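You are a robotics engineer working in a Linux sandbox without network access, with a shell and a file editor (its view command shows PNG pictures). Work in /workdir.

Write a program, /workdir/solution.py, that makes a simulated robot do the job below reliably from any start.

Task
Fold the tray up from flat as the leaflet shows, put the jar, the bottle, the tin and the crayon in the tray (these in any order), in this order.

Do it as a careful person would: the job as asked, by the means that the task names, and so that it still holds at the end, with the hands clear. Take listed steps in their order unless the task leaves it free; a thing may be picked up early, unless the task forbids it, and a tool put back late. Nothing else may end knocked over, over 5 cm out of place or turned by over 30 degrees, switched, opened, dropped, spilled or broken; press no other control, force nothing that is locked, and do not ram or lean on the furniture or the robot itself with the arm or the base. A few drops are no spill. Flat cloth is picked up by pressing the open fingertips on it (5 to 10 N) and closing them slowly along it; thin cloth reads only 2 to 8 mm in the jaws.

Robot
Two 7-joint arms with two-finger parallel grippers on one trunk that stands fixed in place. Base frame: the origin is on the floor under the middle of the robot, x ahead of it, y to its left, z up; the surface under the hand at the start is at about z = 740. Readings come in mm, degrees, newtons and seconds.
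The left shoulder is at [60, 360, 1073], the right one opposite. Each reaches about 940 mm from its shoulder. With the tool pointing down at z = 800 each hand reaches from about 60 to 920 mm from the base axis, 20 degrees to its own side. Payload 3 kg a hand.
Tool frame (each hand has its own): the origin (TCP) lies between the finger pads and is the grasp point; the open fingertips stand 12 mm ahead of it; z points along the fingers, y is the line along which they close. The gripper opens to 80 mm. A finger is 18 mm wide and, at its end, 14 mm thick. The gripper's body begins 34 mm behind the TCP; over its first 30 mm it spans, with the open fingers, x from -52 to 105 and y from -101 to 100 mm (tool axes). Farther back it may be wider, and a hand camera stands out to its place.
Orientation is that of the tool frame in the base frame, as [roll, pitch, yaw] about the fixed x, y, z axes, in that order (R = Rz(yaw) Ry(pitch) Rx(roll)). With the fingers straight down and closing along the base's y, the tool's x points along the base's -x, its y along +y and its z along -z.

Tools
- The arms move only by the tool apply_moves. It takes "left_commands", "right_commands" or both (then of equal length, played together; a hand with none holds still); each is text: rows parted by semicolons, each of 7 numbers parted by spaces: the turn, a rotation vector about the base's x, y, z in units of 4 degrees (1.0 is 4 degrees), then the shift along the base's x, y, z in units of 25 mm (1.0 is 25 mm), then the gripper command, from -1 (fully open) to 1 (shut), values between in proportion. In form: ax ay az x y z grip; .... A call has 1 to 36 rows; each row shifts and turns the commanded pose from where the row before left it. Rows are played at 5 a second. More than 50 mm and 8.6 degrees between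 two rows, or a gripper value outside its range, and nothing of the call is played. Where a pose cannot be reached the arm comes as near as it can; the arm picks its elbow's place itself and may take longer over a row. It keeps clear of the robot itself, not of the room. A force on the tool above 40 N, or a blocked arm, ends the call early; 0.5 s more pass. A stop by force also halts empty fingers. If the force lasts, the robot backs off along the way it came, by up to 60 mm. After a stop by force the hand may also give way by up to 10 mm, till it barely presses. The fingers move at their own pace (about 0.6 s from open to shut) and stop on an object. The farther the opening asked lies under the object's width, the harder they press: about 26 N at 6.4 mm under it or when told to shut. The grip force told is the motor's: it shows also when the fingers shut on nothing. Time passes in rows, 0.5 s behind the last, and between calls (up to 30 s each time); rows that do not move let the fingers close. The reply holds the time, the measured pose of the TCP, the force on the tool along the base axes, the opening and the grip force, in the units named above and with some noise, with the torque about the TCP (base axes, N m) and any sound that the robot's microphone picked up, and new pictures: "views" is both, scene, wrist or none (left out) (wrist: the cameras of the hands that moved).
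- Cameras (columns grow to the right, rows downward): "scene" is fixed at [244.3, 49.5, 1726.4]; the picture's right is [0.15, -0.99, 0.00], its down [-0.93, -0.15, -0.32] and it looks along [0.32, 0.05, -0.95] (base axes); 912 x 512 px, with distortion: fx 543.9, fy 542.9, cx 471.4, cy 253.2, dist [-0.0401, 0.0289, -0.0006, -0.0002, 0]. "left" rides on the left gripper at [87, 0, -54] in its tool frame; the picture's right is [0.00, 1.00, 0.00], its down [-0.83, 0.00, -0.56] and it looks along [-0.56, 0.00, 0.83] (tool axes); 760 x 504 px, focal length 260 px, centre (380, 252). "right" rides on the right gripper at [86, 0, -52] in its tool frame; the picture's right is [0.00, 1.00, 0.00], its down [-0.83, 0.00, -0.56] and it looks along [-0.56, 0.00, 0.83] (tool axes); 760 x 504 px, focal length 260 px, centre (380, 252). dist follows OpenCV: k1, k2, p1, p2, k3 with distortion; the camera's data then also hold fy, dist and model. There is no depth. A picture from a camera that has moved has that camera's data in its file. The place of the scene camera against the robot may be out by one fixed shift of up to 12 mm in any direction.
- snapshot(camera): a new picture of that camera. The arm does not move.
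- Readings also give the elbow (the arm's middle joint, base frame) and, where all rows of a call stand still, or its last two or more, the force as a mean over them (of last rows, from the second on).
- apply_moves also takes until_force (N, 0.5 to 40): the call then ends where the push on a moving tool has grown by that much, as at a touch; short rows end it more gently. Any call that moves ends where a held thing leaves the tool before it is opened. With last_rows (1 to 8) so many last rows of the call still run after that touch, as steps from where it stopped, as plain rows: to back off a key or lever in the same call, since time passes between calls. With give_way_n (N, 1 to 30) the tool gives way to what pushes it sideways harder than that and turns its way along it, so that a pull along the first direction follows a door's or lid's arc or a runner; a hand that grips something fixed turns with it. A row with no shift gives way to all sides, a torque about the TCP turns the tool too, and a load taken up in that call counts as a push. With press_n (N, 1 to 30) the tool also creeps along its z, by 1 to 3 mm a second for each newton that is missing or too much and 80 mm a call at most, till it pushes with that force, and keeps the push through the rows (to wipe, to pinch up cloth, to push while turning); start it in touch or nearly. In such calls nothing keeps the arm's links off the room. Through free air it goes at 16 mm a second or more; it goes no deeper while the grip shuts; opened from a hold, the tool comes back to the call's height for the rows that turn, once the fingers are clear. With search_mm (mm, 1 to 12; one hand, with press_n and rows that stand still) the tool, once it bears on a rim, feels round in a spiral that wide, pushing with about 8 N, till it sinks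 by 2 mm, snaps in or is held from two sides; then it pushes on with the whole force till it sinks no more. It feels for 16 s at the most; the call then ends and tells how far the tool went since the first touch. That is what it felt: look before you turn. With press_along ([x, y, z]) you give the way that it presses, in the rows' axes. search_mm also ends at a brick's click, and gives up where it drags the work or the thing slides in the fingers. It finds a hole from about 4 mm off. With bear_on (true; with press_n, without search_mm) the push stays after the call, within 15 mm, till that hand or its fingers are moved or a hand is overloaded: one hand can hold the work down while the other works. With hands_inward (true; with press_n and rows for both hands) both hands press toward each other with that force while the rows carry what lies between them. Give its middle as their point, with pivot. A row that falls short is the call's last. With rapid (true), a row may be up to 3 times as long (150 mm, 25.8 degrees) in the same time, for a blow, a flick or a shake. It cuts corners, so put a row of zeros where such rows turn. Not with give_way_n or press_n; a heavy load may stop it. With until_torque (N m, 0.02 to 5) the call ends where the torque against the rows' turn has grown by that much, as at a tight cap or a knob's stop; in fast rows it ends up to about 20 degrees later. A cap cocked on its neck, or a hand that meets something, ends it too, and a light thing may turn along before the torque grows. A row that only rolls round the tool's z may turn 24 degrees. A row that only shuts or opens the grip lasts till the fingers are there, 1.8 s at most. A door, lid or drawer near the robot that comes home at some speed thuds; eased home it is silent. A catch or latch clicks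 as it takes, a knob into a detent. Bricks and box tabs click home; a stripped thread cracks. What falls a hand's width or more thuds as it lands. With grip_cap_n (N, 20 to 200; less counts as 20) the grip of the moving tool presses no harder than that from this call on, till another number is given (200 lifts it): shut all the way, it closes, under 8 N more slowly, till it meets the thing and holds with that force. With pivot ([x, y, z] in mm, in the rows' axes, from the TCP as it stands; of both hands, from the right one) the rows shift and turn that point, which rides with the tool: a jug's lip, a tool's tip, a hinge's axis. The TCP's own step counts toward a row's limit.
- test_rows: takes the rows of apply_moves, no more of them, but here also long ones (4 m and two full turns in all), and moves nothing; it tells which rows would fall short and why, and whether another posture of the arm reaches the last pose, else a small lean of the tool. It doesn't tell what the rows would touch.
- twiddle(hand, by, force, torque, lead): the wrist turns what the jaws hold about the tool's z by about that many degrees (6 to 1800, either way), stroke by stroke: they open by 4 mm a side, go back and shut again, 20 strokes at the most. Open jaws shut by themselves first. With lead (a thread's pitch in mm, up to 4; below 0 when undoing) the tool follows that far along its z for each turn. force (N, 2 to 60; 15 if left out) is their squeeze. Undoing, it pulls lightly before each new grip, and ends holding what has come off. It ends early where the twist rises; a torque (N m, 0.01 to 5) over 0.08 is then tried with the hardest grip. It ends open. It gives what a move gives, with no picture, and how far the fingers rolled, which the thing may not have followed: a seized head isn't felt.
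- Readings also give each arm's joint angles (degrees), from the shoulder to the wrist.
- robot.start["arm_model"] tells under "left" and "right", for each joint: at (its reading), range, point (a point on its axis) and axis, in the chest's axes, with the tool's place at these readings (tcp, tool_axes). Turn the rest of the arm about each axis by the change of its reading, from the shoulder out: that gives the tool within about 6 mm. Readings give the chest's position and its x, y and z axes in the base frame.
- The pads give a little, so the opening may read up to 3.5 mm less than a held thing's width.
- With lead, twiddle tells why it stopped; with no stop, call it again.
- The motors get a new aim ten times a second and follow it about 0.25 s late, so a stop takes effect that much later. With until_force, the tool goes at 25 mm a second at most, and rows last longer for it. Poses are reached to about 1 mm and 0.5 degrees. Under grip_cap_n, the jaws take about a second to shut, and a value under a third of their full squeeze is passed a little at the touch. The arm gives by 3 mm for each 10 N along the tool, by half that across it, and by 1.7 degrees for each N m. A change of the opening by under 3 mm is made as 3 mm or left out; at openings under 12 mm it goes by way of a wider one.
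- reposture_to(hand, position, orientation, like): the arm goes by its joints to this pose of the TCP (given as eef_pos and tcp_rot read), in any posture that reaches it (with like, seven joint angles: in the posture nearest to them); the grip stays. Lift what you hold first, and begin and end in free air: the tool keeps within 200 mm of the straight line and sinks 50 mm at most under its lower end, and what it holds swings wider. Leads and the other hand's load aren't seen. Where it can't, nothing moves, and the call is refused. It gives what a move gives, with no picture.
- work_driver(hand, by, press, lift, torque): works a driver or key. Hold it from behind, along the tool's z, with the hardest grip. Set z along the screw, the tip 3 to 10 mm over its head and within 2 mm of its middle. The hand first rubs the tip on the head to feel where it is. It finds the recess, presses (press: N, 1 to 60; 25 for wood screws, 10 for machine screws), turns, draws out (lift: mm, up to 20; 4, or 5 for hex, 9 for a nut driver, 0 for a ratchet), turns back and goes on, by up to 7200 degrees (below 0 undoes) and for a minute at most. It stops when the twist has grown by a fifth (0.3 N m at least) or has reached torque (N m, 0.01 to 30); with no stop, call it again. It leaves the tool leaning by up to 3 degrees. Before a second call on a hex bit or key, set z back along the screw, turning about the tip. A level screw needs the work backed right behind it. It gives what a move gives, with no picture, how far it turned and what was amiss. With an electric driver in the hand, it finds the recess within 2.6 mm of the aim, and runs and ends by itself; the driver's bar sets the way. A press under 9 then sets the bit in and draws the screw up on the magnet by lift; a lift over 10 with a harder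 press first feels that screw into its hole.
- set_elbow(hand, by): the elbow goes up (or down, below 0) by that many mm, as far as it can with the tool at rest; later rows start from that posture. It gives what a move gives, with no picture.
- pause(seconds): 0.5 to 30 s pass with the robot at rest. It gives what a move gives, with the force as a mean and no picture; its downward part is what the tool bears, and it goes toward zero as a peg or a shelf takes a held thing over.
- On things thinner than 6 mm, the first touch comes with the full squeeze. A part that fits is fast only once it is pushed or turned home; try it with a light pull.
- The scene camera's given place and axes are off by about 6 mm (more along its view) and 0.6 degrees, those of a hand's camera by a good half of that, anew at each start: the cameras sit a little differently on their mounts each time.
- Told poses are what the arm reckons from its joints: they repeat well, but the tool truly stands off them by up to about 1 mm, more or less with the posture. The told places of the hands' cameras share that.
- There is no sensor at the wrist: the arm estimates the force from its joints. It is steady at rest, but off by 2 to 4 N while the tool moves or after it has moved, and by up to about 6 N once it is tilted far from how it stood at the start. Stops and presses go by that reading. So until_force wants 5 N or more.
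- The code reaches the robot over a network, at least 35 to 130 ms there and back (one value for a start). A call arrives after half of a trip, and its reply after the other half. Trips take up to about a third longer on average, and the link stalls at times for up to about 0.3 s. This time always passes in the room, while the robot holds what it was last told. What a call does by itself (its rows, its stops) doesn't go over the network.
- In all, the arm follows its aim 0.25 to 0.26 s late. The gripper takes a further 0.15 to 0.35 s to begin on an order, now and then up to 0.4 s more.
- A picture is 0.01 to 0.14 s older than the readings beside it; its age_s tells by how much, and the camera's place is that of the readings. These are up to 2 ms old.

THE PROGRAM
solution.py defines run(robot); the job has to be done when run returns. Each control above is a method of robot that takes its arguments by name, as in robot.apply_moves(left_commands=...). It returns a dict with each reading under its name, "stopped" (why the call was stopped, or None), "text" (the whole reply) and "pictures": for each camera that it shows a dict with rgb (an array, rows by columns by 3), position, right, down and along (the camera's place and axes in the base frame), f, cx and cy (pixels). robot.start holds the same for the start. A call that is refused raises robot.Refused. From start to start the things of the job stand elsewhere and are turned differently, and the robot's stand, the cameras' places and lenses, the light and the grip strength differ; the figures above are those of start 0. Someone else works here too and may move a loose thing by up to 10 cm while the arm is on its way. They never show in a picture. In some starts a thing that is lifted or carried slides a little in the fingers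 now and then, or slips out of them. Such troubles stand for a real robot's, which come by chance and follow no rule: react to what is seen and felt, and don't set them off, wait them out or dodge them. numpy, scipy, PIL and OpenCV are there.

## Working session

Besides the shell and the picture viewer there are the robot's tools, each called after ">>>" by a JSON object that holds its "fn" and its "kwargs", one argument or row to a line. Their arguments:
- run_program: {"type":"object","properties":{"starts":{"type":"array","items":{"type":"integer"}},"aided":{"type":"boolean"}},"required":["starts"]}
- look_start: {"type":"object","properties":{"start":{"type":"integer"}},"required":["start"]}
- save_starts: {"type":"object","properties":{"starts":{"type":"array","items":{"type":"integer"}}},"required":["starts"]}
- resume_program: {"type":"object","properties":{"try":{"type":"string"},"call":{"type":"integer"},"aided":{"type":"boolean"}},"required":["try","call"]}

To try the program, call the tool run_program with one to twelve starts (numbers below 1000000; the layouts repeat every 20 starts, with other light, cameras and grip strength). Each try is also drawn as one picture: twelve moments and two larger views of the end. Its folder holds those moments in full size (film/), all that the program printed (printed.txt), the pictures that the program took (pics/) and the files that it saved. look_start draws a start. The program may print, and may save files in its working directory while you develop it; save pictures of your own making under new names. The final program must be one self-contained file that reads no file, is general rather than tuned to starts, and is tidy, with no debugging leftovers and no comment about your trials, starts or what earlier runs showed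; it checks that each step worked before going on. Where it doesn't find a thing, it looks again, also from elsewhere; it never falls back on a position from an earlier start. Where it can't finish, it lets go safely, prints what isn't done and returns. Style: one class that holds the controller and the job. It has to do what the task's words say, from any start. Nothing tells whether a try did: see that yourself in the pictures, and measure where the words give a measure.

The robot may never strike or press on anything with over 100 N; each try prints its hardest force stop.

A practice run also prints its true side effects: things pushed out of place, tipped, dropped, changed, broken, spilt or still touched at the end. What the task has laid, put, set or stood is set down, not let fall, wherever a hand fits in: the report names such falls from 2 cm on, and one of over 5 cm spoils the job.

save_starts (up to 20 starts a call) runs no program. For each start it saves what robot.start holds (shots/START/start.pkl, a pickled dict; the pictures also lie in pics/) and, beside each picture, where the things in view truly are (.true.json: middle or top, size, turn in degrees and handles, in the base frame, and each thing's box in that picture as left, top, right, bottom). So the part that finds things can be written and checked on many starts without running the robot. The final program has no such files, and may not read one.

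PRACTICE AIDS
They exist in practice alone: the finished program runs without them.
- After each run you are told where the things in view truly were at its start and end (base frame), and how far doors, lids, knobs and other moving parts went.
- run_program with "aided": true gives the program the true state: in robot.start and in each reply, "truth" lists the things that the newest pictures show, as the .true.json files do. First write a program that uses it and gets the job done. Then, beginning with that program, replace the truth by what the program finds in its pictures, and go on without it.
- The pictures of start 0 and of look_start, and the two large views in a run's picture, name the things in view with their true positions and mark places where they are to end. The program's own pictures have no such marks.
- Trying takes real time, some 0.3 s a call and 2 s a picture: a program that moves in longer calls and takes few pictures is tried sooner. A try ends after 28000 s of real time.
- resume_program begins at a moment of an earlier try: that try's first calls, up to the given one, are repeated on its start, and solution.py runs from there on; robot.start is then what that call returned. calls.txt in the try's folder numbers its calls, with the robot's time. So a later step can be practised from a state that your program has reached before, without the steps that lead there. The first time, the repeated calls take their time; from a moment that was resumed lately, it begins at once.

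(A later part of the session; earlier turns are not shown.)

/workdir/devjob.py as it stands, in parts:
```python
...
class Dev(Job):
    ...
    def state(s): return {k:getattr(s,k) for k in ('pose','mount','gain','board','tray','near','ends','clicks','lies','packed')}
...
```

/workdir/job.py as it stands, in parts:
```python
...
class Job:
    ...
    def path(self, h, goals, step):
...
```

```bash
cd /workdir && sed -n 400,760p job.py
```

```text
    def search_outline(self, views, outline, mix, guess, reach, turn):
        """The frame within `reach` mm and `turn` degrees of the guess where the outline shows best."""
        cell = 4
        half = int(np.linalg.norm(outline[..., :2], axis=2).max() / cell) + 4
        span = np.arange(-half - reach // cell, half + reach // cell + 1) * cell
        grid = np.stack(np.meshgrid(guess.x + span, guess.y + span, TOP + np.median(outline[..., 2]),
                                    indexing='ij'), -1)[:, :, 0]
        total = count = 0
        for view in views:
            pixels = self.project(view, grid)
            seen = self.in_sight(view, pixels)
            total, count = total + seen * self.sample(cv2.blur(view.rgb @ mix, (3, 3)), pixels), count + seen
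        plan = np.float32(total / np.maximum(count, 1))
        at, onward = self.stations(outline)
        outward = np.cross(onward - at, [0, 0, 5])
        found = []
        for yaw in guess.yaw + np.arange(-turn, turn + 1, 2):
            kernel = np.zeros((2 * half + 1,) * 2, np.float32)
            for sign in (1, -1):
                cells = np.rint(about('z', yaw).apply(at - sign * outward) / cell).astype(int) + half
                np.add.at(kernel, (cells[:, 0], cells[:, 1]), sign)
            _, score, _, (j, i) = cv2.minMaxLoc(cv2.matchTemplate(plan, kernel, cv2.TM_CCORR))
            found.append((score, Frame(*grid[i + half, j + half, :2], yaw)))
        return max(found)[1]

    def fit_outline(self, views, outline, mix, frame, calibrate=False):
        """Draw the outline onto the pictures' edges, with the cameras' mounts free too if asked.

        Returns the frame and the share of the outline that lies on an edge."""
        stations = self.stations(outline)
        images = [cv2.GaussianBlur(view.rgb @ mix, (0, 0), 0.7) for view in views]
        hands = list(HANDS) if calibrate else []
        doubt = np.tile([4, 4, 4, 0.4, 0.4, 0.4], len(hands))

        def misses(x, marks):
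            self.mount.update(zip(hands, x[3:].reshape(-1, 6)))
            gaps = [((self.project(view, to_base(Frame(*x[:3]), p)) - edge) * normal)[good].sum(1)
                    for view, p, edge, normal, good in marks]
            return np.concatenate([*gaps, (x[:3] - frame) / 10, x[3:] / doubt])

        for reach in (9, 5, 3, 3):
            steps = np.arange(-reach, reach + 0.1, 0.5)
            marks, shown = [], 0
            for view, image in zip(views, images):
                at, normal = self.across(view, frame, stations)
                line = at[:, None] + steps[:, None] * normal[:, None]
                fall = self.sample(image, line - normal[:, None]) - self.sample(image, line + normal[:, None])
                weight = np.maximum(fall - 0.75 * fall.max(1, keepdims=True), 0) + 1e-9
                seen = self.in_sight(view, at)
                good = seen & (fall.max(1) > 5) & (abs(steps[fall.argmax(1)]) < reach)
                marks.append((view, stations[0], at + normal * (weight @ steps / weight.sum(1))[:, None], normal, good))
                shown += seen.sum()
            x = np.concatenate([frame, *(self.mount[h] for h in hands)])
            x = least_squares(misses, x, args=(marks,), loss='cauchy', f_scale=reach / 4, x_scale='jac', max_nfev=30).x
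            gaps = misses(x, marks)[:-len(x)]
            frame = Frame(*x[:3])
        return frame, np.sum(abs(gaps) < 2) / max(shown, 30)

    def panel_angle(self, view, edge_at, angles):
        """The angle at which a hinged panel's free edge, edge_at(angle), shows most clearly."""
        image = cv2.GaussianBlur(view.rgb @ PALE, (0, 0), 0.7)

        def contrast(angle):
            at, normal = self.across(view, self.tray, self.stations([edge_at(angle)]))
            fall = self.sample(image, at - 1.2 * normal) - self.sample(image, at + 1.2 * normal)
            return np.percentile(fall * self.in_sight(view, at), 30)

        return max(angles, key=contrast)

    def survey(self):
        """Find the blank and the board; views from all round also give the cameras' mounts and colours."""
        self.play({h: self.path(h, [Pose(np.array([470., 220 * h, 1030]), 0, np.zeros(2), OPEN)], 35) for h in HANDS})
        for lean in (0, -12, 12):
            self.play({h: self.path(h, [self.pose[h]._replace(lean=np.array([lean, 0]))], 35) for h in HANDS})
            views = [self.picture(h) for h in HANDS]
            guess = self.search_outline(views, BLANK, PALE, self.tray, 280, 30)
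            tray, share = self.fit_outline(views, BLANK, PALE, guess)
            if share > 0.25:
                break
        else:
            raise RuntimeError('the flat tray was not found')
        self.board = self.tray = tray
        self.stand_by(*HANDS)
        views += [self.picture(h) for h in HANDS]
        overhead = []
        for h in HANDS:
            self.hover(h, placed(tray, (-30, 110 * h, 170), -90 * h, OPEN))
            views.append(self.picture(h))
            overhead.append(self.look_down(h, tray))
            self.stand_by(h)
        self.tray, share = self.fit_outline(views + overhead, BLANK, PALE, tray, calibrate=True)
        guess = self.search_outline(overhead, BOARD, BROWN, self.tray, 120, 20)
        self.board, board_share = self.fit_outline(overhead, BOARD, BROWN, guess)
        if share < 0.4 or board_share < 0.25:
            raise RuntimeError('the tray and its board could not be measured')
        self.near = LEFT if self.board.y > 0 else RIGHT
        self.balance(overhead)
        self.spot_things(views + overhead)

    def balance(self, views):
        bare = to_base(self.board, [(v, u, 0) for v in range(-120, 121, 20) for u in (-280, -260, 260, 280)])
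        for view in views:
            pixels = self.project(view, bare)
            colour = np.median([self.sample(view.rgb[..., k], pixels) for k in range(3)], axis=1)
            self.gain[view.hand] = BOARD_COLOUR * colour[0] / colour

    def find_tray(self, h, u=0):
        """Measure where the tray is now, from over its point (0, u). Returns the picture."""
        outline = np.vstack([ENDS[self.ends[LEFT]], opposite(ENDS[self.ends[RIGHT]])])
        if 'flat' not in self.ends.values():
            outline = np.vstack([outline, WALL_TOP, opposite(WALL_TOP)])
        for height, *wide in ((170, 120, 20), (260, 140, 40), (215, 180, 60)):
            self.stand_by(-h)
            view = self.look_down(h, to_base(self.tray, (0, u, 0)), height)
            self.stand_by(h)
            guesses = [self.search_outline([view], outline, PALE, self.tray, *span) for span in ((28, 8), wide)]
            tray, share = max((self.fit_outline([view], outline, PALE, guess) for guess in guesses), key=itemgetter(1))
            if share > 0.5:
                self.tray = tray
                return view
        raise RuntimeError('the tray was not found')

    def wall_angle(self, view, side):
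        def top_edge(angle):
            v, z = [66, 1.5] + 59.5 * polar(angle) + 1.5 * polar(angle + 90)
            return np.array([(side * v, -side * 80, z), (side * v, side * 80, z)])

        return self.panel_angle(view, top_edge, np.arange(0, 110, 0.5))

    def ear_angle(self, view, h, side):
        def top_edge(angle):
            ends = [[105, 0] + r * polar(angle) + 1.5 * polar(angle + 90) for r in (8, 36)]
            return np.array([(side * (70 - n), h * u, 57 + 0.07 * n) for u, n in ends])[::side * h]

        return self.panel_angle(view, top_edge, np.arange(-20, 106, 1.))

    # ---------------------------------------------------------------- finding the things

    def colours(self, view):
        """How blue, yellow, amber, dark, grey and wooden each pixel is."""
        red, green, blue = np.log(cv2.GaussianBlur(view.rgb, (0, 0), 0.9) * self.gain[view.hand] + 6).transpose(2, 0, 1)
        cold, fresh = blue - red, green - red
        seen = self.in_sight(view, np.indices(cold.shape)[::-1].transpose(1, 2, 0))
        dim = np.percentile(red[seen], 70) - red
        layers = [ramp(cold, 0.05, 0.18), ramp(fresh - 0.42 * cold, 0.06, 0.14),
                  ramp(fresh, -0.4, -0.5) * ramp(fresh, -1.1, -0.9),
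                  np.maximum(ramp(cold + 0.4 * dim, 0.2, 0.4), ramp(dim, 1.05, 1.3)), ramp(cold, -0.35, -0.15), 1]
        rest = np.float32(seen)
        for k, layer in enumerate(layers):
            layers[k] = layer * rest
            rest = rest - layers[k]
        return np.stack(layers, -1)

    def floor_under(self, p):
        """Height of the table, the board or the tray's floor under the points p."""
        v, u = abs(to_frame(self.board, p)).T[:2]
        return np.where((v < BOARD_V) & (u < BOARD_U), TOP + CARD * self.over_tray(p), TABLE)

    def over_table(self, p, margin):
        v, u, _ = to_frame(self.board, p)
        return TABLE_V[0] - margin < v < TABLE_V[1] + margin and abs(u) < TABLE_U + margin

    def over_tray(self, p, margin=0):
        v, u = abs(to_frame(self.tray, p)).T[:2]
        return (v < 65 + margin) & (u < 100 + margin)

    @staticmethod
    def resting(shape, floor, x, y, heading, tilt):
        return Lie(x, y, floor + abs(polar(tilt)) @ [shape.length / 2, shape.width / 2], heading, tilt)

    def blobs(self, view, layer, near, reach):
        """Where on the table the larger patches of one colour lie."""
        _, _, stats, middles = cv2.connectedComponentsWithStats(np.uint8(layer > 0.5))
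        for (*_, area), middle in zip(stats[1:], middles[1:]):
            p = self.ground(view, middle, TOP + 20)
            area *= (np.linalg.norm(p - view.position) / view.f) ** 2
            if 40 < area < 6000 and self.over_table(p, 50) and np.hypot(*p[:2] - near[:2]) < reach:
                yield area, p

    def candidates(self, name, views, near, reach):
        """Lies of a thing within `reach` of `near`, each with a rating of how well it explains the pictures."""
        shape = THINGS[name]
        slender = shape.length > 3 * shape.width  # then it never stands, and its colour is at its ends
        solid = np.vstack([points for points, _ in shape.parts])
        halo = solid + 7 * np.sign(np.round(solid - solid.mean(0), 3)), -np.eye(6)[shape.colour]
        parts = shape.parts + [halo]
        layers = [self.colours(view) for view in views]
        sums = [[np.cumsum(w := layer @ weights, 1) - w / 2 for _, weights in parts] for layer in layers]
        knots = ((np.arange(8) + 0.5) / 8)[:, None, None]

        def cover(lie, used):
            """For each part, its weighted colours summed over its silhouettes (by Green's rule), and their area."""
            turn = axes_of(lie).as_matrix()
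            total = np.zeros((len(parts), 2))
            for i, scale in used:
                for k, ((points, _), summed) in enumerate(zip(parts, sums[i])):
                    hull = cv2.convexHull(np.float32(self.project(views[i], points @ turn.T + lie[:3])))[:, 0]
                    step = np.roll(hull, -1, 0) - hull
                    total[k] += scale * np.array([self.sample(summed, hull + knots * step).mean(0) @ step[:, 1],
                                                  cv2.contourArea(hull)])
            return total.T

        def climb(make, trials, used, odds=1.):
            def loss(x):
                return -cover(make(*x), used)[0].sum()

            x = np.array(min(trials, key=loss))
            simplex = x + np.vstack([np.zeros(len(x)), 6 * np.eye(len(x))])
            best = minimize(loss, x, method='Nelder-Mead', options=dict(initial_simplex=simplex, xatol=0.3, fatol=1e9))
            return -best.fun * odds, make(*best.x)

        def fits(p, used):
            """The best level lies about p and, where the floor has a step, the best leaning ones."""
            places = [p[:2] + step for step in product((-10, 0, 10), repeat=2)]
            trials = [(*xy + 30 * slender * polar(a), a) for xy in places for a in range(0, 360, 15)]
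            floors = set(self.floor_under(p + drum(45, 0, 0)))
            for make in (partial(self.resting, shape, floor) for floor in floors):
                yield climb(partial(make, tilt=90), trials, used)
                if shape.stands:
                    yield climb(partial(make, tilt=0, heading=0), places, used, shape.stands)
            for quarter in range(4 * (np.ptp(list(floors)) > CARD)):
                leaning = [(*x, 50) for x in trials[::2] if x[2] // 90 == quarter]
                yield climb(partial(self.resting, shape, min(floors)), leaning, used, 0.92)

        def rating(lie, used):
            """The share of the best possible score, in all and in the worst part."""
            scores, areas = cover(lie, used)
            best = np.array([min(max(weights), 1) for _, weights in parts])
            return min([scores.sum() / (areas @ best + 1), *(scores / (areas + 1) + np.where(best, 0.2, 0.55))[:-1]])

        starts = []
        for _, p in sorted((blob for view, layer in zip(views, layers)
                            for blob in self.blobs(view, layer[..., shape.colour], near, reach)), key=lambda b: -b[0]):
            used = [(i, (np.linalg.norm(p - view.position) / view.f) ** 2) for i, view in enumerate(views)
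                    if self.in_sight(view, self.project(view, p + drum(15, 0, 0))).all()]
            if used and len(starts) < 8 and all(np.linalg.norm(p - q) > 25 for q in starts):
                starts.append(p)
                used = sorted(used, key=itemgetter(1))[:3]
                _, lie = max(fits(p, used))
                if self.over_table(lie[:3], 20):
                    yield rating(lie, used), lie

    def match(self, name, views, near, reach):
        rating, lie = max(self.candidates(name, views, near, reach), default=(0, None))
        return lie if rating > 0.15 else None

    def spot_things(self, views):
        for name in THINGS:
            near, reach = (self.lies[name], 150) if name in self.lies else (self.board, 700)
            lie = self.match(name, views, np.array(near), reach)
            if lie:
                self.lies[name] = lie

    def search_table(self, height):
        views = []
        self.stand_by(*HANDS)
        for h in HANDS:
            for v, u in ((-80, 440), (-60, 140), (-220, 180)):
                self.move(h, placed(self.board, (v, u * h, height), 0, OPEN))
                views.append(self.picture(h))
            self.stand_by(h)
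        self.spot_things(views)

    def find_thing(self, name):
        """Measure a thing from close by, and search the table when it is not there. Returns the hand for it."""
        for height in (190, 230, 270, 170):
            if name not in self.lies:
                self.search_table(height)
            if name in self.lies:
                p = np.array(self.lies.pop(name)[:3])
                h = LEFT if p[1] > 0 else RIGHT
                self.stand_by(-h)
                lie = self.match(name, [self.look_at(h, p, side) for side in (-60, 60)], p, 170)
                if lie:
                    self.lies[name] = lie
                    if np.linalg.norm(lie[:3] - p) < 35:
                        return h
        raise RuntimeError(f'the {name} was not found')

    # ---------------------------------------------------------------- moving the things

    def clearance(self, name, pose, load=()):
        """The least gap between the hand with its load and everything but the named thing."""
        fingers = [(x, side * (pose.width / 2 + y), z) for x in (-9, -3, 3, 9) for side in (-1, 1)
                   for z, thick in ((TIP, 14), (-10, 20), (-32, 26)) for y in np.linspace(0, thick, 5)]
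        points = pose.p + attitude(pose.yaw, pose.lean).apply(np.vstack([BODY, fingers, *load]))
        on_board, in_tray = to_frame(self.board, points), to_frame(self.tray, points)
        board = box_gap(on_board, (-BOARD_V, -BOARD_U, -99), (BOARD_V, BOARD_U, 0))
        leaflet = box_gap(on_board, (BOARD_V + 18, -215, -99), (400, 215, 400))
        walls = np.maximum(box_gap(in_tray, (-69, -111, -99), (69, 111, RIM)),
                           -box_gap(in_tray, (-64.5, -99.5, CARD), (64.5, 99.5, 999)))
        gaps = [points[:, 2] - TABLE, board, leaflet, walls]
        for other in self.lies.keys() - {name}:
            x, y, z = axes_of(self.lies[other]).inv().apply(points - self.lies[other][:3]).T
            gaps.append(np.maximum(np.hypot(x, y) - THINGS[other].width / 2, abs(z) - THINGS[other].length / 2))
        return np.min(gaps)

    def choose_grasp(self, h, name):
        """The plainest grasp with room for the hand. A leaning thing is taken so that it can be set down level."""
        shape, lie = THINGS[name], self.lies[name]
        axis = axes_of(lie).apply([0, 0, 1])
        if abs(axis[2]) > shape.length / np.hypot(shape.length, shape.width):
            up, tall, hold = axis * np.sign(axis[2]), shape.length, shape.hold
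            ways = [(yaw, shape.width) for yaw in range(0, 360, 15)]
        else:
            up, tall, hold = [0, 0, 1] - axis * axis[2], shape.width, min(shape.hold, shape.width / 4 + 3)
            ways = [(lie.heading + 90 * k, (shape.width, shape.length)[k % 2]) for k in range(4)]
        up = up / np.linalg.norm(up)
        p = lie[:3] + up * (hold + TIP - tall / 2)
        solid = np.vstack([drum(shape.width / 2, z, -z) for z in np.linspace(0, shape.length / 2, 5)])
        solid = axes_of(lie).apply(solid) + lie[:3]
        _, bearing = self.from_shoulder(h, p)
        choices = []
        for (yaw, span), slant in product(ways, (0, -12, 12, -20, 20, -28, 28, -36, 36, -45, 45)):
            turn = attitude(yaw, lean_of(up)) * about('y', slant)
            pose = self.pose_of(h, p, turn, min(span + 22, OPEN))
            gap = self.clearance(name, pose) if self.in_reach(h, pose) else 0
            if gap > 1.5:
                cost = abs(pose.yaw - bearing) / 40 + abs(slant) / 3 + 9 * (span > shape.width) + 2 * max(6 - gap, 0)
                choices.append((cost, Grasp(h, pose, slant, span, hold + TIP, turn.inv().apply(solid - p))))
        if not choices:
            raise RuntimeError(f'there is no room to take the {name}')
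        return min(choices, key=itemgetter(0))[1]

    def pick_up(self, name):
        h = self.find_thing(name)
        grasp = self.choose_grasp(h, name)
        pose, p = grasp.pose, np.array(self.lies[name][:3])
        above = pose._replace(p=pose.p + tipped(pose.lean).apply([0, 0, 80]), width=OPEN)
        self.move(h, above._replace(p=np.r_[above.p[:2], self.pose[h].p[2]]), above)
        lie = self.match(name, [self.picture(h)], p, 170)
        if lie and np.hypot(*lie[:2] - p[:2]) > 16:
            self.lies[name] = lie
            raise RuntimeError(f'the {name} is no longer where it was')
        self.grip(h, pose.width)
        self.move(h, pose, step=5, until_force=12)
        if np.linalg.norm(self.pose[h].p - pose.p) > 5:
            raise RuntimeError(f'the hand met something on its way to the {name}')
        self.grip(h, 0)
        self.shift(h, [0, 0, 20], step=10)
        if not -6 < self.read(h, 'opening') - grasp.span < 5:
            raise RuntimeError(f'the {name} is not in the fingers')
        return grasp

    def put_down(self, name, grasp, spots):
        """Set the held thing on the first of the spots (point, hand's yaw) that has room for it."""
        h = grasp.hand
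        for p, yaw in spots:
            turn = attitude(yaw, (0, 0)) * about('y', grasp.slant)
            pose = self.pose_of(h, p + [0, 0, grasp.height + 10], turn, grasp.span + 8)
            if self.in_reach(h, pose) and self.clearance(name, pose, [grasp.load]) > 3:
                break
        else:
            raise RuntimeError(f'there is no room for the {name}')
        height = TOP + RIM + 15 + grasp.height
        try:
            self.shift(h, [0, 0, height - self.pose[h].p[2]], step=20)
            self.move(h, pose._replace(p=np.r_[pose.p[:2], height], width=0), step=20)
            left_over = self.touch_down(h, height - pose.p[2] + 12)
        finally:
            x, y, _ = self.pose[h].p
```

```bash
cd /workdir && sed -n 760,1090p job.py
```

```text
            x, y, _ = self.pose[h].p
            self.lies[name] = self.lies[name]._replace(x=x, y=y)
        if left_over > 30 and self.over_tray(p):
            self.put_down(name, grasp, self.spots_aside(name, grasp))
            return
        self.grip(h, min(pose.width, OPEN))
        self.shift(h, tipped(pose.lean).apply([0, 0, 65]), step=12)
        self.rise(h)

    def in_the_way(self, name, p, top):
        """Whether a thing at p would meet the turning blank, or the hand that lifts a flap."""
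        v, u, _ = to_frame(self.board, p)
        size = max(THINGS[name].width, THINGS[name].length) / 2
        return np.hypot(v - TURN_V, u) < 258 + size or (top > TOP + 8 and abs(v - TURN_V + 53) < 112 + size)

    def spots_aside(self, name, grasp):
        """Free spots on the board and on the table in front of it, the nearest first."""
        h, spots = grasp.hand, []
        tall = np.ptp(about('y', grasp.slant).apply(grasp.load)[:, 2])
        for v, u in product((-345, -275, -10, 25, 60, 95, 130), (290, 315)):
            p = to_base(self.board, (v, u * h, 0))
            p[2] = self.floor_under(p)
            distance, _ = self.from_shoulder(h, p)
            crowding = sum(max(110 - np.hypot(*self.lies[other][:2] - p[:2]), 0) for other in self.lies.keys() - {name})
            if 340 < distance < 745 and not self.in_the_way(name, p, p[2] + tall):
                spots.append((np.linalg.norm(p - self.pose[h].p) + 8 * crowding, p))
        yaws = self.board.yaw + np.array([90 * (grasp.span > THINGS[name].width), -45, 45, -90]) * -h
        return product([p for _, p in sorted(spots, key=itemgetter(0))], yaws)

    def spots_in_tray(self, name, grasp):
        """The thing's own spot in the tray, then the others by their distance from it."""
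        v, u, yaw = THINGS[name].spot
        spots = [(v, u), *product(range(-42, 43, 6), range(-72, 73, 6))]
        spots.sort(key=lambda spot: np.hypot(spot[0] - v, spot[1] - u))
        return product(to_base(self.tray, [(*spot, CARD) for spot in spots]),
                       self.tray.yaw - grasp.hand * np.array([yaw, 90 - yaw]))

    def is_aside(self, name):
        lie = self.lies.get(name)
        return lie and not self.in_the_way(name, lie[:3], 2 * lie.z - self.floor_under(lie[:3]))

    def move_aside(self, name):
        if name in self.lies:
            grasp = self.pick_up(name)
            self.put_down(name, grasp, self.spots_aside(name, grasp))
        self.find_thing(name)

    def clear_the_way(self):
        self.stand_by(*HANDS)
        self.spot_things([self.picture(h) for h in HANDS])
        for name in THINGS:
            self.attempt(f'keeping the {name} out of the way', self.is_aside, self.move_aside, name, tries=6)

    def is_packed(self, name):
        """Whether the thing shows in the tray, about where it was left."""
        self.packed.discard(name)
        view = self.find_tray(self.near)
        if name in self.lies and self.over_tray(self.lies[name][:3]):
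            lie = self.match(name, [view], np.array(self.lies[name]), 60)
            if lie and self.over_tray(lie[:3]):
                self.lies[name] = lie
                self.packed.add(name)
        return name in self.packed

    def pack(self, name):
        """A thing that can only be taken at a slant or by its ends is first set where it can be taken better."""
        grasp = self.pick_up(name)
        spots = self.spots_aside if grasp.slant or grasp.span > THINGS[name].width else self.spots_in_tray
        self.put_down(name, grasp, spots(name, grasp))

    # ---------------------------------------------------------------- moving the card

    def on_board(self, v, turn=0):
        return Frame(*to_base(self.board, (v, 0, 0))[:2], self.board.yaw + turn)

    def off_place(self, goal, u):
        """How far the tray's point (0, u) lies behind its place at the goal, and how far to the left."""
        return to_frame(goal, to_base(self.tray, (0, u, 0)))[:2] - (0, u)

    def lies_at(self, goal):
        return all((abs(self.off_place(goal, u)) < (10, 20)).all() for u in (-230, 230))

    def is_at(self, goal):
        self.find_tray(self.near)
        return self.lies_at(goal)

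    def overhangs(self, goal):
        """Whether the front wall stands out over the board's edge where a finger is to go under it."""
        self.find_tray(self.near)
        v, u = self.off_place(goal, -92 * self.near)
        return -9 < v < 4 and abs(u) < 20 and abs(self.tray.yaw - goal.yaw) < 6

    def drag(self, goal):
        """Slide the flat blank with the edges of both finger pads."""
        h = self.near

        def at(frame, z):
            return placed(frame, (30, 0, z), -180 * h, OPEN, (-32, 0), (-8.5, 0, 11.8))

        self.hover(h, at(self.tray, 100))
        self.move(h, at(self.tray, 100), at(self.tray, 8))
        self.shift(h, [0, 0, -10], step=2, until_force=8)
        self.shift(h, [0, 0, -2.5], step=1.3)
        way = 1.35 * (at(goal, 0).p - at(self.tray, 0).p)  # the card lags behind the pads
        self.move(h, at(goal, 0)._replace(p=self.pose[h].p + way), step=3)
        self.shift(h, [0, 0, 15])
        self.tray = goal

    def carry_tray(self, goal):
        """Take the tray by its front wall, lift it a little and bring it to the goal."""
        h, start = self.near, self.tray

        def at(frame, z, width):
            return placed(frame, (-67, 0, z), -90 * h, width, tip=(0, 0, 0))

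        self.hover(h, at(start, 130, 50), 80)
        self.move(h, at(start, 47, 50))
        if not 0.5 < self.grip(h, 0) < 6:
            raise RuntimeError('the wall is not in the fingers')
        yaws = np.linspace(start.yaw, goal.yaw, int(abs(goal.yaw - start.yaw) / 6) + 2)
        try:
            self.shift(h, [0, 0, 10])
            self.move(h, *[at(goal._replace(yaw=yaw), 55, 0) for yaw in yaws], step=15)
            self.shift(h, [0, 0, -10], step=4)
        finally:
            yaw = self.pose[h].yaw + 90 * h
            self.tray = Frame(*self.pose[h].p[:2] + 67 * polar(yaw), yaw)
        self.grip(h, 50)

    # ---------------------------------------------------------------- folding

    def wall_is_up(self):
        return self.wall_angle(self.find_tray(self.near), -1) > 81

    def fold_wall(self):
        """One hand holds the floor down. A finger of the other lifts the front wall and bends it far over."""
        h, holder, tray = -self.near, self.near, self.tray

        def on_floor(z):
            return placed(tray, (20, -52 * h, z), 180 * h, OPEN)

        def on_wall(angle, inset, deep):
            edge = [-66, 1.5] + (60 - inset) * polar(180 - angle) + 1.5 * polar(270 - angle)
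            v, z = edge - deep * polar(180 - max(angle, 55))
            return placed(tray, (v, 92 * h, z), -180 * h, 0, (-35, 0), (8.7, 0, TIP))

        start = on_wall(0, -10, 6)
        self.hover(holder, on_floor(130), 160)
        self.hover(h, start)
        self.move(holder, on_floor(9))
        self.bear_down(holder, 28, (2, 0))
        self.move(h, start._replace(p=start.p + [0, 0, 20]), start)
        self.move(h, on_wall(0, 6, 6), step=4)
        self.move(h, *[on_wall(a, np.interp(a, [0, 50], [6, 1]), np.interp(a, [0, 20, 60, 140], [6, 10, 8, 12]))
                       for a in np.linspace(0, 151, 25)[1:]])
        self.robot.pause(seconds=10)  # the crease takes its set
        self.move(h, *[on_wall(a, 2, 10) for a in np.linspace(151, 60, 8)[1:]])
        self.play({h: self.path(h, [self.beside(h, [-20, 0, 60])], 35),
                   holder: self.path(holder, [on_floor(12), on_floor(130)], 35)})

    def hold_tray(self, h):
        """Rest the gripper's body on the tops of both long walls."""
        self.hover(h, placed(self.tray, (0, 70 * h, 130), -90 * h, 0), 160)
        self.move(h, placed(self.tray, (0, 70 * h, 24), -90 * h, 0))
        self.bear_down(h, 14)

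    def ears_are_in(self, h):
        view = self.find_tray(h, 80 * h)
        return all(65 < self.ear_angle(view, h, side) < 100 for side in (-1, 1))

    def fold_ears(self, h):
        def at(side, angle, z=28, gap=0):
            behind = polar(angle - 90)
            offset = 1.5 + gap + abs(behind) @ (10, 26 if angle < 90 else 17)
            u, inward = 42 * polar(angle) + offset * behind
            return placed(self.tray, (side * (66 + 0.18 * z - inward), h * (105 + u), z), -90 * h, 0)

        self.hold_tray(-h)
        self.hover(h, at(-1, 0, 130, 8), 130)
        for side in (-1, 1):
            self.move(h, at(side, 0, 80, 8), at(side, 0, 28, 8))
            self.move(h, *[at(side, a) for a in np.linspace(0, 145, 16)])
            self.robot.pause(seconds=7)
            self.move(h, *[at(side, a) for a in np.linspace(145, 70, 8)[1:]], at(side, 70, 80))
        self.shift(-h, [0, 0, 12], step=4)

    def end_is_shut(self, h):
        if self.ends[h] == 'rolled' and self.clicks >= 2:
            self.ends[h] = 'shut'
        view = self.find_tray(h, 80 * h)
        if self.fit_outline([view], FLAP * [h, h, 1], PALE, self.tray)[1] > 0.8:
            self.ends[h] = 'flat'
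        return self.ends[h] == 'shut'

    def roll_end(self, h):
        """Lift the flap by the corner that stands out over the board's edge, and roll it over the ears."""
        if not self.lies_at(self.on_board(TURN_V)):
            self.carry_tray(self.on_board(TURN_V))
            return
        corner = min(-53, -BOARD_V - TURN_V - 22 - self.off_place(self.on_board(TURN_V), 230 * h)[0])

        def finger(u, z, v=corner, yaw=90, lean=35, width=0):
            tip = 8.7 * polar(yaw)[1], -h * (14 + width / 2) * polar(yaw)[0], TIP
            return placed(self.tray, (v, h * u, z), yaw * h, width, (0, lean * h), tip)

        def rising(angle):
            def blend(start, end, *values):
                return np.interp(angle, (start, end), values)

            u, z = [108, 1.5] + blend(0, 30, 115, 112) * polar(angle)
            return finger(u, z, blend(20, 75, corner, 0), blend(25, 85, 90, 0), blend(25, 60, 35, 25),
                          blend(70, 92, 0, 41))

        def on_panel(angle, radius):
            return [109, 59.5] + 7 * polar(90 + angle / 2) + radius * polar(90 + angle) + 1.5 * polar(angle)

        def tipping(angle):
            return finger(*on_panel(angle, np.interp(angle, [10, 65], [48, 42])), 0, 0, 25, 41)

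        def astride(angle):
            lean = np.interp(angle, [100, 150], [25, 6])
            u, z = on_panel(angle, np.interp(angle, [65, 105, 140], [28, 29, 41]))
            width = (110.5 - u) / polar(lean)[0]
            return placed(self.tray, (0, h * u, z), 0, width, (0, lean * h), (0, -h * width / 2, TIP))

        def gathering(u, z):
            return placed(self.tray, (0, h * u, z), 0, OPEN, (0, 45 * h), (0, h * OPEN / 2, TIP))

        self.hold_tray(-h)
        if self.ends[h] == 'flat':
            self.hover(h, finger(243, 120))
            self.move(h, finger(243, 15), finger(243, -5))
            self.move(h, finger(224, -5), step=4)
            self.move(h, *map(rising, np.linspace(0, 92, 19)[1:]))
            self.ends[h], self.clicks = 'rolled', 0
            self.move(h, *map(tipping, range(15, 66, 10)), *map(astride, range(72, 137, 8)))
        else:  # it has sprung open again
            self.hover(h, gathering(170, 120))
            self.move(h, gathering(170, 32))
            self.move(h, gathering(110.5, 40), *map(astride, range(96, 137, 8)), step=8)
        self.latch(h)

    def latch(self, h):
        """Pinch the inner wall against the outer one, and press the roll down till both tabs click."""
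        def at(u, z, width):
            return placed(self.tray, (0, h * (110.5 + u) / 2, z), 0, width)

        self.move(h, at(72, 22, 38.5), at(77, 18, 33.5), step=4)
        self.shift(-h, [0, 0, 12], step=4)
        self.move(h, at(84, 18, 26.5), at(91, 19, 19.5), at(98, 19.5, 12.5), at(99, 19.5, 12.5))
        for ease in (0.6, 0.4, 0.8) * 4:
            pinched = self.grip(h, 0)
            if pinched > 11:  # the tabs stub on the floor
                self.grip(h, 24)
                continue
            self.grip(h, pinched + ease)  # loose enough to let the inner wall slide, yet over its slots
            self.dwell(h, 1.6)
            if self.read(h, 'opening') < pinched + 1.1 and self.read(h, 'grasp_force') < 12:
                if self.press_home(h):
                    break
                self.move(h, at(99, 19.5, pinched + ease))
        self.move(h, at(99, 19.5, 30), at(99, 80, 40), step=10)

    def press_home(self, h):
        """Bear on the roll with the gripper's body. Tells whether both tabs have clicked."""
        zero = self.read(h, 'wrist_force')
        self.shift(h, [0, 0, -6], step=1.5)
        for force in (20, 24, 27):
            self.press(h, zero, force)
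            self.dwell(h, 2)
            if self.clicks >= 2:
                self.move(h, self.beside(h, [0, 0, -1.2])._replace(width=16))
                self.press(h, zero, 22)
                self.dwell(h, 1)
                return True
        return False

    def fold(self):
        self.clear_the_way()
        self.attempt('drawing the blank to the edge', self.overhangs, self.drag, self.on_board(-62), tries=5)
        self.attempt('folding the first long wall', self.wall_is_up, self.fold_wall)
        self.clear_the_way()
        self.attempt('turning the blank round', self.is_at, self.carry_tray, self.on_board(TURN_V, 180 * self.near),
                     tries=5)
        self.tray = self.tray._replace(yaw=self.tray.yaw - 180 * self.near)
        self.attempt('folding the second long wall', self.wall_is_up, self.fold_wall)
        for h, side in HANDS.items():
            self.attempt(f'folding the {side} ears', self.ears_are_in, self.fold_ears, h)
        self.clear_the_way()
        for h, side in HANDS.items():
            self.attempt(f'closing the {side} end', self.end_is_shut, self.roll_end, h)
        self.attempt('setting the tray back on the board', self.is_at, self.carry_tray, self.on_board(PACK_V))

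    # ---------------------------------------------------------------- the job

    def attempt(self, step, done, act, *arguments, tries=3):
        """Look, and act till the look shows that the step is done."""
        for left in range(tries, -1, -1):
            try:
                if done(*arguments):
                    return
                if left:
                    act(*arguments)
            except RuntimeError as trouble:
                print(f'While {step}: {trouble}')
                self.let_go()
        raise RuntimeError(f'{step} did not succeed')

    def run(self):
        try:
            self.attempt('finding the tray', lambda: self.gain, self.survey)
            self.fold()
            for name in 2 * list(THINGS):  # the second round sees that all are still there
                self.attempt(f'putting the {name} in the tray', self.is_packed, self.pack, name, tries=7)
            self.stand_by(*HANDS)
            print('The tray is folded and holds all four things.')
        except RuntimeError as trouble:
            self.let_go()
            undone = ['folding the tray'] * (set(self.ends.values()) != {'shut'})
            undone += [f'putting the {name} in the tray' for name in THINGS if name not in self.packed]
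            print(f'Stopped, as {trouble}. Not done: {", ".join(undone) or "parking the hands"}.')


def run(robot):
    Job(robot).run()
```

```bash
cd /workdir && cat drv.py devjob.py lv.py mont.py; ls runs/050_start39 runs/050_start39/pics runs/050_start39/film; cat runs/050_start39/printed.txt; tail -50 runs/050_start39/calls.txt | cut -c1-260
```

```text
import sys; sys.path.insert(0,'/workdir')
from devjob import *
def run(robot): Dev(robot).run()
"""Dev wrapper: prints what the program finds beside the truth (aided) and saves its views."""
import pickle, job
from job import *
np.set_printoptions(precision=1,suppress=True,linewidth=200)
SH={'tray front wall':'F','tray back wall':'B','tray left front ear':'LF','tray left back ear':'LB','tray right front ear':'RF','tray right back ear':'RB','tray left outer wall':'Lo','tray left wall top':'Lt','tray left inner wall':'Li','tray right outer wall':'Ro','tray right wall top':'Rt','tray right inner wall':'Ri'}
class Spy:
    def __init__(s,r): s.r=r; s.n=0; s.T={}; s.t=0; s.new={}
    def __getattr__(s,k):
        a=getattr(s.r,k)
        if not callable(a) or k=='Refused': return a
        def f(*x,**kw):
            try: L=a(*x,**kw)
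            except s.r.Refused as e: print('   REFUSED',k,str(e)[:150]); raise
            s.n+=1; s.t=L.get('time_s',s.t)
            if L.get('truth'): s.new={t['name']:t for t in L['truth']}; s.T.update(s.new)
            return L
        return f
class Dev(Job):
    verbose=True
    def __init__(s,robot): super().__init__(Spy(robot)); s.log=[]; s.file=open('log.txt','w'); job.print=lambda *a:(print(f'#{s.robot.n}',*a),s.say('!!',f'#{s.robot.n}',*a))
    def say(s,*a):
        print(*a,file=s.file,flush=True)
    def state(s): return {k:getattr(s,k) for k in ('pose','mount','gain','board','tray','near','ends','clicks','lies','packed')}
    def attempt(s,step,*a,**k):
        n=s.robot.n; s.log.append(('state',step,n,pickle.loads(pickle.dumps(s.state()))))
        if not step.startswith('keeping'): s.say(f'#{n} t{s.robot.t:.0f} {step}')
        return super().attempt(step,*a,**k)
    def picture(s,h):
        v=super().picture(h); s.log.append(('view',s.robot.n,v._replace(rgb=np.uint8(v.rgb)),s.tray,dict(s.ends),dict(s.robot.T))); return v
    def fit_outline(s,*a,**k):
        f,q=super().fit_outline(*a,**k); s.q=[*getattr(s,'q',[0])[-1:],q]; return f,q
    def find_tray(s,h,u=0):
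        n=len(s.log)
        try: v=super().find_tray(h,u)
        finally:
            T=s.robot.T; b=to_frame(s.board,[*s.tray[:2],0]); out=f'  tray v{b[0]:.0f} u{b[1]:.0f} y{s.tray.yaw-s.board.yaw:.1f} q{max(s.q):.2f}'+' RETRY'*(len(s.log)-n-1)
            e=[np.array(T[n]['pivot'][:2]) for n in ('tray left outer wall','tray right outer wall') if n in s.robot.new]
            if len(e)==2:
                d=e[0]-e[1]; c=T['tray']['centre']; out+=' err %.0f %.0f %.1f '%(s.tray.x-c[0],s.tray.y-c[1],(s.tray.yaw-np.degrees(np.arctan2(d[1],d[0])))%180-90)
            out+=' '.join(f"{SH[n]}={T[n]['now']:.0f}" for n in SH if n in T and abs(T[n]['now'])>0.9)
            if out!=getattr(s,'was',0): s.say(out)
            s.was=out
        return v
    def wall_angle(s,*a): r=super().wall_angle(*a); s.say('   wall',r); return r
    def ear_angle(s,*a): r=super().ear_angle(*a); s.say('   ear',r); return r
    def find_thing(s,name):
        h=super().find_thing(name); l=s.lies[name]; T=s.robot.T.get(name); b=to_frame(s.board,l[:3])
        s.say(f'  {name} v{b[0]:.0f} u{b[1]:.0f} z{b[2]:.0f} h{l.heading:.0f} t{l.tilt:.0f} q{s.note[0][0]:.2f}','err',np.array(l[:3])-T['centre'] if T else ''); return h
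    def choose_grasp(s,h,name):
        g=super().choose_grasp(h,name); s.say(f'   grasp yaw{g.pose.yaw:.0f} lean{g.pose.lean} slant{g.slant} span{g.span}'); return g
    def touch_down(s,h,d):
        r=super().touch_down(h,d); s.say(f'   down left{r:.1f} o{s.read(h,"opening"):.1f}'); return r
    def press_home(s,h):
        o=s.read(h,"opening"); r=super().press_home(h); s.say(f'   press o{o:.1f} clicks',s.clicks); return r
    def candidates(s,*a):
        s.note=sorted(super().candidates(*a))[::-1]; return s.note
    def run(s):
        try: super().run()
        finally: print(f'#{s.robot.n} t{s.robot.t:.0f} end'); pickle.dump(s.log,open('log.pkl','wb'))

def restore(j,run,n):
    import glob
    L=pickle.load(open(f'/workdir/runs/{run}/log.pkl','rb'))
    j.__dict__.update([l for l in L if l[0]=='state' and l[2]==n][0][3]); j.robot.n=n
def tabs(j,h,tag):
    j.robot.snapshot(camera='scene'); T=j.robot.new; out=''
    n=['tray %s %s'%('right' if h==LEFT else 'left',k) for k in ('outer wall','wall top','inner wall')]
    if not all(k in T for k in n): j.robot.snapshot(camera=HANDS[h]); T={**T,**j.robot.new}
    if all(k in T for k in n):
        a=[T[k]['now'] for k in n]; out='%.1f %.1f %.1f'%tuple(a)+' tab u%.2f z%.2f'%tuple([108,1.5]+polar(np.cumsum(a))@[58,7,58.9])
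    e=to_frame(j.tray,j.read(h,'eef_pos')); c=to_frame(j.tray,j.pose[h].p); F=about('z',-j.tray.yaw).apply(j.read(h,'wrist_force')-j.F0)
    print(f'{tag:6s} at {e[0]:.1f} {h*e[1]:.1f} {e[2]-TIP:.1f} cmd {c[0]:.1f} {h*c[1]:.1f} {c[2]-TIP:.1f} F {F[0]:.0f} {h*F[1]:.0f} {F[2]:.0f} o{j.read(h,"opening"):.1f} g{j.read(h,"grasp_force"):.0f} c{j.clicks}',out)
"""lv.py run n1,n2,.. [scale] : montage of logged views nearest to call numbers, outline drawn; LAY=1 shows colour layers"""
import pickle,sys,glob,os
from job import *
PAL=np.array([[0,0,255],[255,255,0],[255,0,0],[0,0,0],[200,200,200],[0,90,0]],float)
def load(run):
    L=pickle.load(open((glob.glob(f'runs/{run}/log.pkl') or glob.glob(f'runs/{run}*/log.pkl'))[0],'rb'))
    V=[(n,v._replace(rgb=np.float32(v.rgb)),tr,ol,T) for k,n,v,tr,ol,T in (l for l in L if l[0]=='view')]
    S=[l[1:] for l in L if l[0]=='state']
    return V,S
def job_at(S,n):
    J=Job.__new__(Job); J.__dict__.update(pickle.loads(pickle.dumps(([s for s in S if s[1]<=n] or S[:1])[-1][2]))); return J
if __name__=='__main__':
    V,S=load(sys.argv[1]); print([v[0] for v in V]); ims=[]; sc=float(sys.argv[3]) if len(sys.argv)>3 else 1.5
    R=int(os.environ.get('R',170))
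    for n in map(int,sys.argv[2].split(',')):
        m,v,tr,ol,T=min(V,key=lambda v:abs(v[0]-n)); J=job_at(S,m)
        c=J.project(v,to_base(tr,(0,0,20))) if 'FULL' not in os.environ else v.centre
        for im in [v.rgb]+([J.colours(v)@PAL] if 'LAY' in os.environ else []):
            im=cv2.resize(cv2.getRectSubPix(np.uint8(np.clip(im,0,255)),(2*R,int(1.4*R)),tuple(map(float,c))),None,fx=sc,fy=sc,interpolation=cv2.INTER_CUBIC)
            cv2.putText(im,str(m),(3,14),0,0.5,(255,0,0),1); ims.append(im)
    cols=int(os.environ.get('COLS',min(len(ims),4 if 'LAY' in os.environ else 3)))
    while len(ims)%cols: ims.append(ims[0]*0)
    cv2.imwrite('tmp/m.jpg',np.vstack([np.hstack(ims[i:i+cols]) for i in range(0,len(ims),cols)])[...,::-1])
import sys,glob,cv2,numpy as np
# mont.py run camera [cols] [scale] [x0 y0 x1 y1] ; optional IDX env
import os
run=glob.glob('runs/%s*'%sys.argv[1])[0]; cam=sys.argv[2]
cols=int(sys.argv[3]) if len(sys.argv)>3 else 3; sc=float(sys.argv[4]) if len(sys.argv)>4 else 0.5
box=list(map(int,sys.argv[5:9])) if len(sys.argv)>8 else None
fs=sorted(glob.glob(f'{run}/film/*.png' if cam=='film' else f'{run}/pics/*_{cam}.png'))
if 'IDX' in os.environ: fs=eval('[fs[i] for i in %s]'%os.environ['IDX']) if ',' in os.environ['IDX'] and ':' not in os.environ['IDX'] else eval('fs[%s]'%os.environ['IDX'])
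ims=[]
for f in fs:
    a=cv2.imread(f)
    if box: a=a[box[1]:box[3],box[0]:box[2]]
    a=cv2.resize(a,None,fx=sc,fy=sc,interpolation=cv2.INTER_AREA if sc<1 else cv2.INTER_CUBIC)
    cv2.putText(a,os.path.basename(f)[:-4],(3,14),0,0.45,(0,0,255),1); ims.append(a)
while len(ims)%cols: ims.append(ims[0]*0)
cv2.imwrite('tmp/m.jpg',np.vstack([np.hstack(ims[i:i+cols]) for i in range(0,len(ims),cols)]))
runs/050_start39:
calls.txt
film
film.png
pics
printed.txt
solution.py

runs/050_start39/film:
00_0s.png
01_27s.png
02_62s.png
03_85s.png
04_110s.png
05_141s.png
06_184s.png
07_236s.png
08_301s.png
09_376s.png
10_494s.png
11_581s.png

runs/050_start39/pics:
000_left.json
000_left.png
000_right.json
000_right.png
000_scene.json
000_scene.png
004_left.json
004_left.png
006_right.json
006_right.png
012_left.json
012_left.png
014_right.json
014_right.png
018_left.json
018_left.png
021_left.json
021_left.png
026_right.json
026_right.png
030_right.json
030_right.png
037_left.json
037_left.png
039_right.json
039_right.png
044_right.json
044_right.png
047_right.json
047_right.png
051_right.json
051_right.png
072_right.json
072_right.png
076_right.json
076_right.png
081_left.json
081_left.png
084_left.json
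084_left.png
088_left.json
088_left.png
105_left.json
105_left.png
108_left.json
108_left.png
113_left.json
113_left.png
127_left.json
127_left.png
133_left.json
133_left.png
159_left.json
159_left.png
164_left.json
164_left.png
166_right.json
166_right.png
171_left.json
171_left.png
188_left.json
188_left.png
194_left.json
194_left.png
217_left.json
217_left.png
223_left.json
223_left.png
252_left.json
252_left.png
257_right.json
257_right.png
285_right.json
285_right.png
290_left.json
290_left.png
292_right.json
292_right.png
296_left.json
296_left.png
323_left.json
323_left.png
339_left.json
339_left.png
366_left.json
366_left.png
While closing the left end: stopped in row 12 (left hand): the force on the tool passed its limit at 46 N (the readings are from after the stop); the commanded pose is now the measured one
While closing the left end: stopped in row 16 (left hand): the force on the tool passed its limit at 40 N (the readings are from after the stop); the commanded pose is now the measured one
Stopped, as closing the left end did not succeed. Not done: folding the tray, putting the crayon in the tray, putting the tin in the tray, putting the bottle in the tray, putting the jar in the tray.
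277 504.3 s apply_moves
278 507.6 s reposture_to
279 508.5 s apply_moves
280 508.5 s snapshot
281 511.6 s reposture_to
282 513.0 s apply_moves
283 516.8 s reposture_to
284 517.9 s apply_moves
285 519.2 s apply_moves
286 520.0 s apply_moves
287 521.1 s apply_moves
288 522.3 s apply_moves
289 523.6 s apply_moves
290 524.3 s apply_moves
291 525.5 s apply_moves
292 526.8 s apply_moves
293 528.9 s reposture_to
294 529.8 s apply_moves
295 529.9 s snapshot
296 533.0 s reposture_to
297 534.6 s apply_moves
298 537.9 s reposture_to
299 539.3 s apply_moves
300 541.6 s apply_moves
301 542.6 s apply_moves
302 543.3 s apply_moves
303 546.2 s reposture_to
304 547.3 s apply_moves
305 551.3 s apply_moves
306 552.8 s apply_moves
307 553.8 s apply_moves
308 554.8 s apply_moves
309 555.8 s apply_moves
310 556.8 s apply_moves
311 557.9 s apply_moves
312 559.0 s apply_moves
313 560.6 s apply_moves
314 561.5 s apply_moves
315 562.9 s apply_moves
316 564.4 s apply_moves
317 567.7 s reposture_to
318 568.9 s apply_moves
319 572.0 s reposture_to
320 572.9 s apply_moves
321 573.0 s snapshot
322 576.0 s reposture_to
323 577.6 s apply_moves
324 578.4 s apply_moves
325 579.9 s apply_moves
326 580.6 s apply_moves
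```

```bash
cd /workdir && sed -n 195,280p runs/050_start39/calls.txt | tr '\n' ';'; echo; python3 - <<'E'
import cv2,numpy as np
ims=[]
for n in ('296_left','323_left','339_left','366_left'):
    a=cv2.imread(f'runs/050_start39/pics/{n}.png')[60:400,180:580]
    a=cv2.resize(a,None,fx=1.3,fy=1.3,interpolation=cv2.INTER_CUBIC); cv2.putText(a,n,(3,14),0,0.5,(0,0,255),1); ims.append(a)
cv2.imwrite('tmp/m.jpg',np.vstack([np.hstack(ims[:2]),np.hstack(ims[2:])]))
E
```

```text
195 333.8 s apply_moves;196 335.3 s apply_moves;197 337.2 s reposture_to;198 339.3 s apply_moves;199 343.8 s apply_moves;200 351.3 s pause;201 353.6 s apply_moves;202 355.6 s apply_moves;203 359.3 s apply_moves;204 366.9 s pause;205 369.2 s apply_moves;206 370.3 s apply_moves;207 371.5 s apply_moves;208 372.8 s apply_moves;209 376.2 s reposture_to;210 377.1 s apply_moves;211 378.6 s apply_moves;212 380.5 s reposture_to;213 381.4 s apply_moves;214 381.4 s snapshot;215 384.5 s reposture_to;216 385.4 s apply_moves;217 388.6 s reposture_to;218 389.6 s apply_moves;219 389.6 s snapshot;220 392.8 s reposture_to;221 394.5 s apply_moves;222 397.3 s reposture_to;223 398.6 s apply_moves;224 400.9 s apply_moves;225 401.8 s apply_moves;226 403.6 s apply_moves;227 406.1 s reposture_to;228 407.4 s apply_moves;229 411.2 s apply_moves;230 418.7 s pause;231 421.1 s apply_moves;232 423.0 s apply_moves;233 426.8 s apply_moves;234 434.3 s pause;235 436.6 s apply_moves;236 437.8 s apply_moves;237 438.9 s apply_moves;238 440.2 s apply_moves;239 443.2 s reposture_to;240 444.1 s apply_moves;241 445.7 s apply_moves;242 447.6 s reposture_to;243 448.5 s apply_moves;244 448.5 s snapshot;245 451.8 s reposture_to;246 452.7 s apply_moves;247 453.4 s apply_moves;248 454.3 s apply_moves;249 454.4 s snapshot;250 455.4 s apply_moves;251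 455.4 s snapshot;252 457.4 s apply_moves;253 460.4 s reposture_to;254 461.4 s apply_moves;255 461.4 s snapshot;256 464.5 s reposture_to;257 466.3 s apply_moves;258 469.6 s reposture_to;259 471.0 s apply_moves;260 473.4 s apply_moves;261 474.3 s apply_moves;262 475.0 s apply_moves;263 476.6 s apply_moves;264 478.8 s reposture_to;265 480.3 s apply_moves;266 481.9 s apply_moves;267 488.2 s apply_moves;268 491.1 s apply_moves;269 492.6 s apply_moves;270 493.6 s apply_moves;271 494.5 s apply_moves;272 496.0 s apply_moves;273 497.2 s apply_moves;274 498.5 s apply_moves;275 499.8 s apply_moves;276 503.2 s reposture_to;277 504.3 s apply_moves;278 507.6 s reposture_to;279 508.5 s apply_moves;280 508.5 s snapshot;
```

View /workdir/tmp/m.jpg

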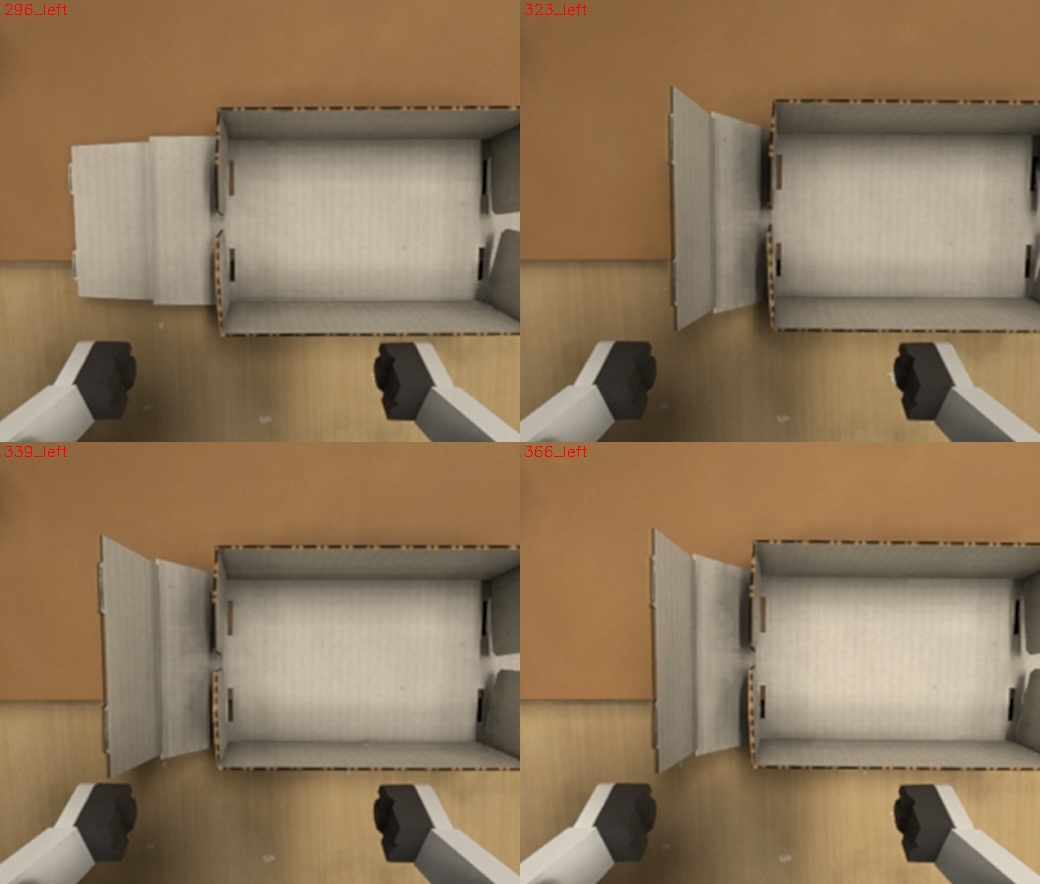

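```bash
cd /workdir && cat > solution.py <<'E'
import sys; sys.path.insert(0,'/workdir')
from devjob import *
class Stop(Exception): pass
class D(Dev):
    def roll_end(s,h):
        s.log.append(('state','roll',s.robot.n,pickle.loads(pickle.dumps(s.state())))); print('roll at',s.robot.n)
        super().roll_end(h); raise Stop
def run(robot):
    try: D(robot).run()
    except Stop: pass
E
```

```text
(no output)
```

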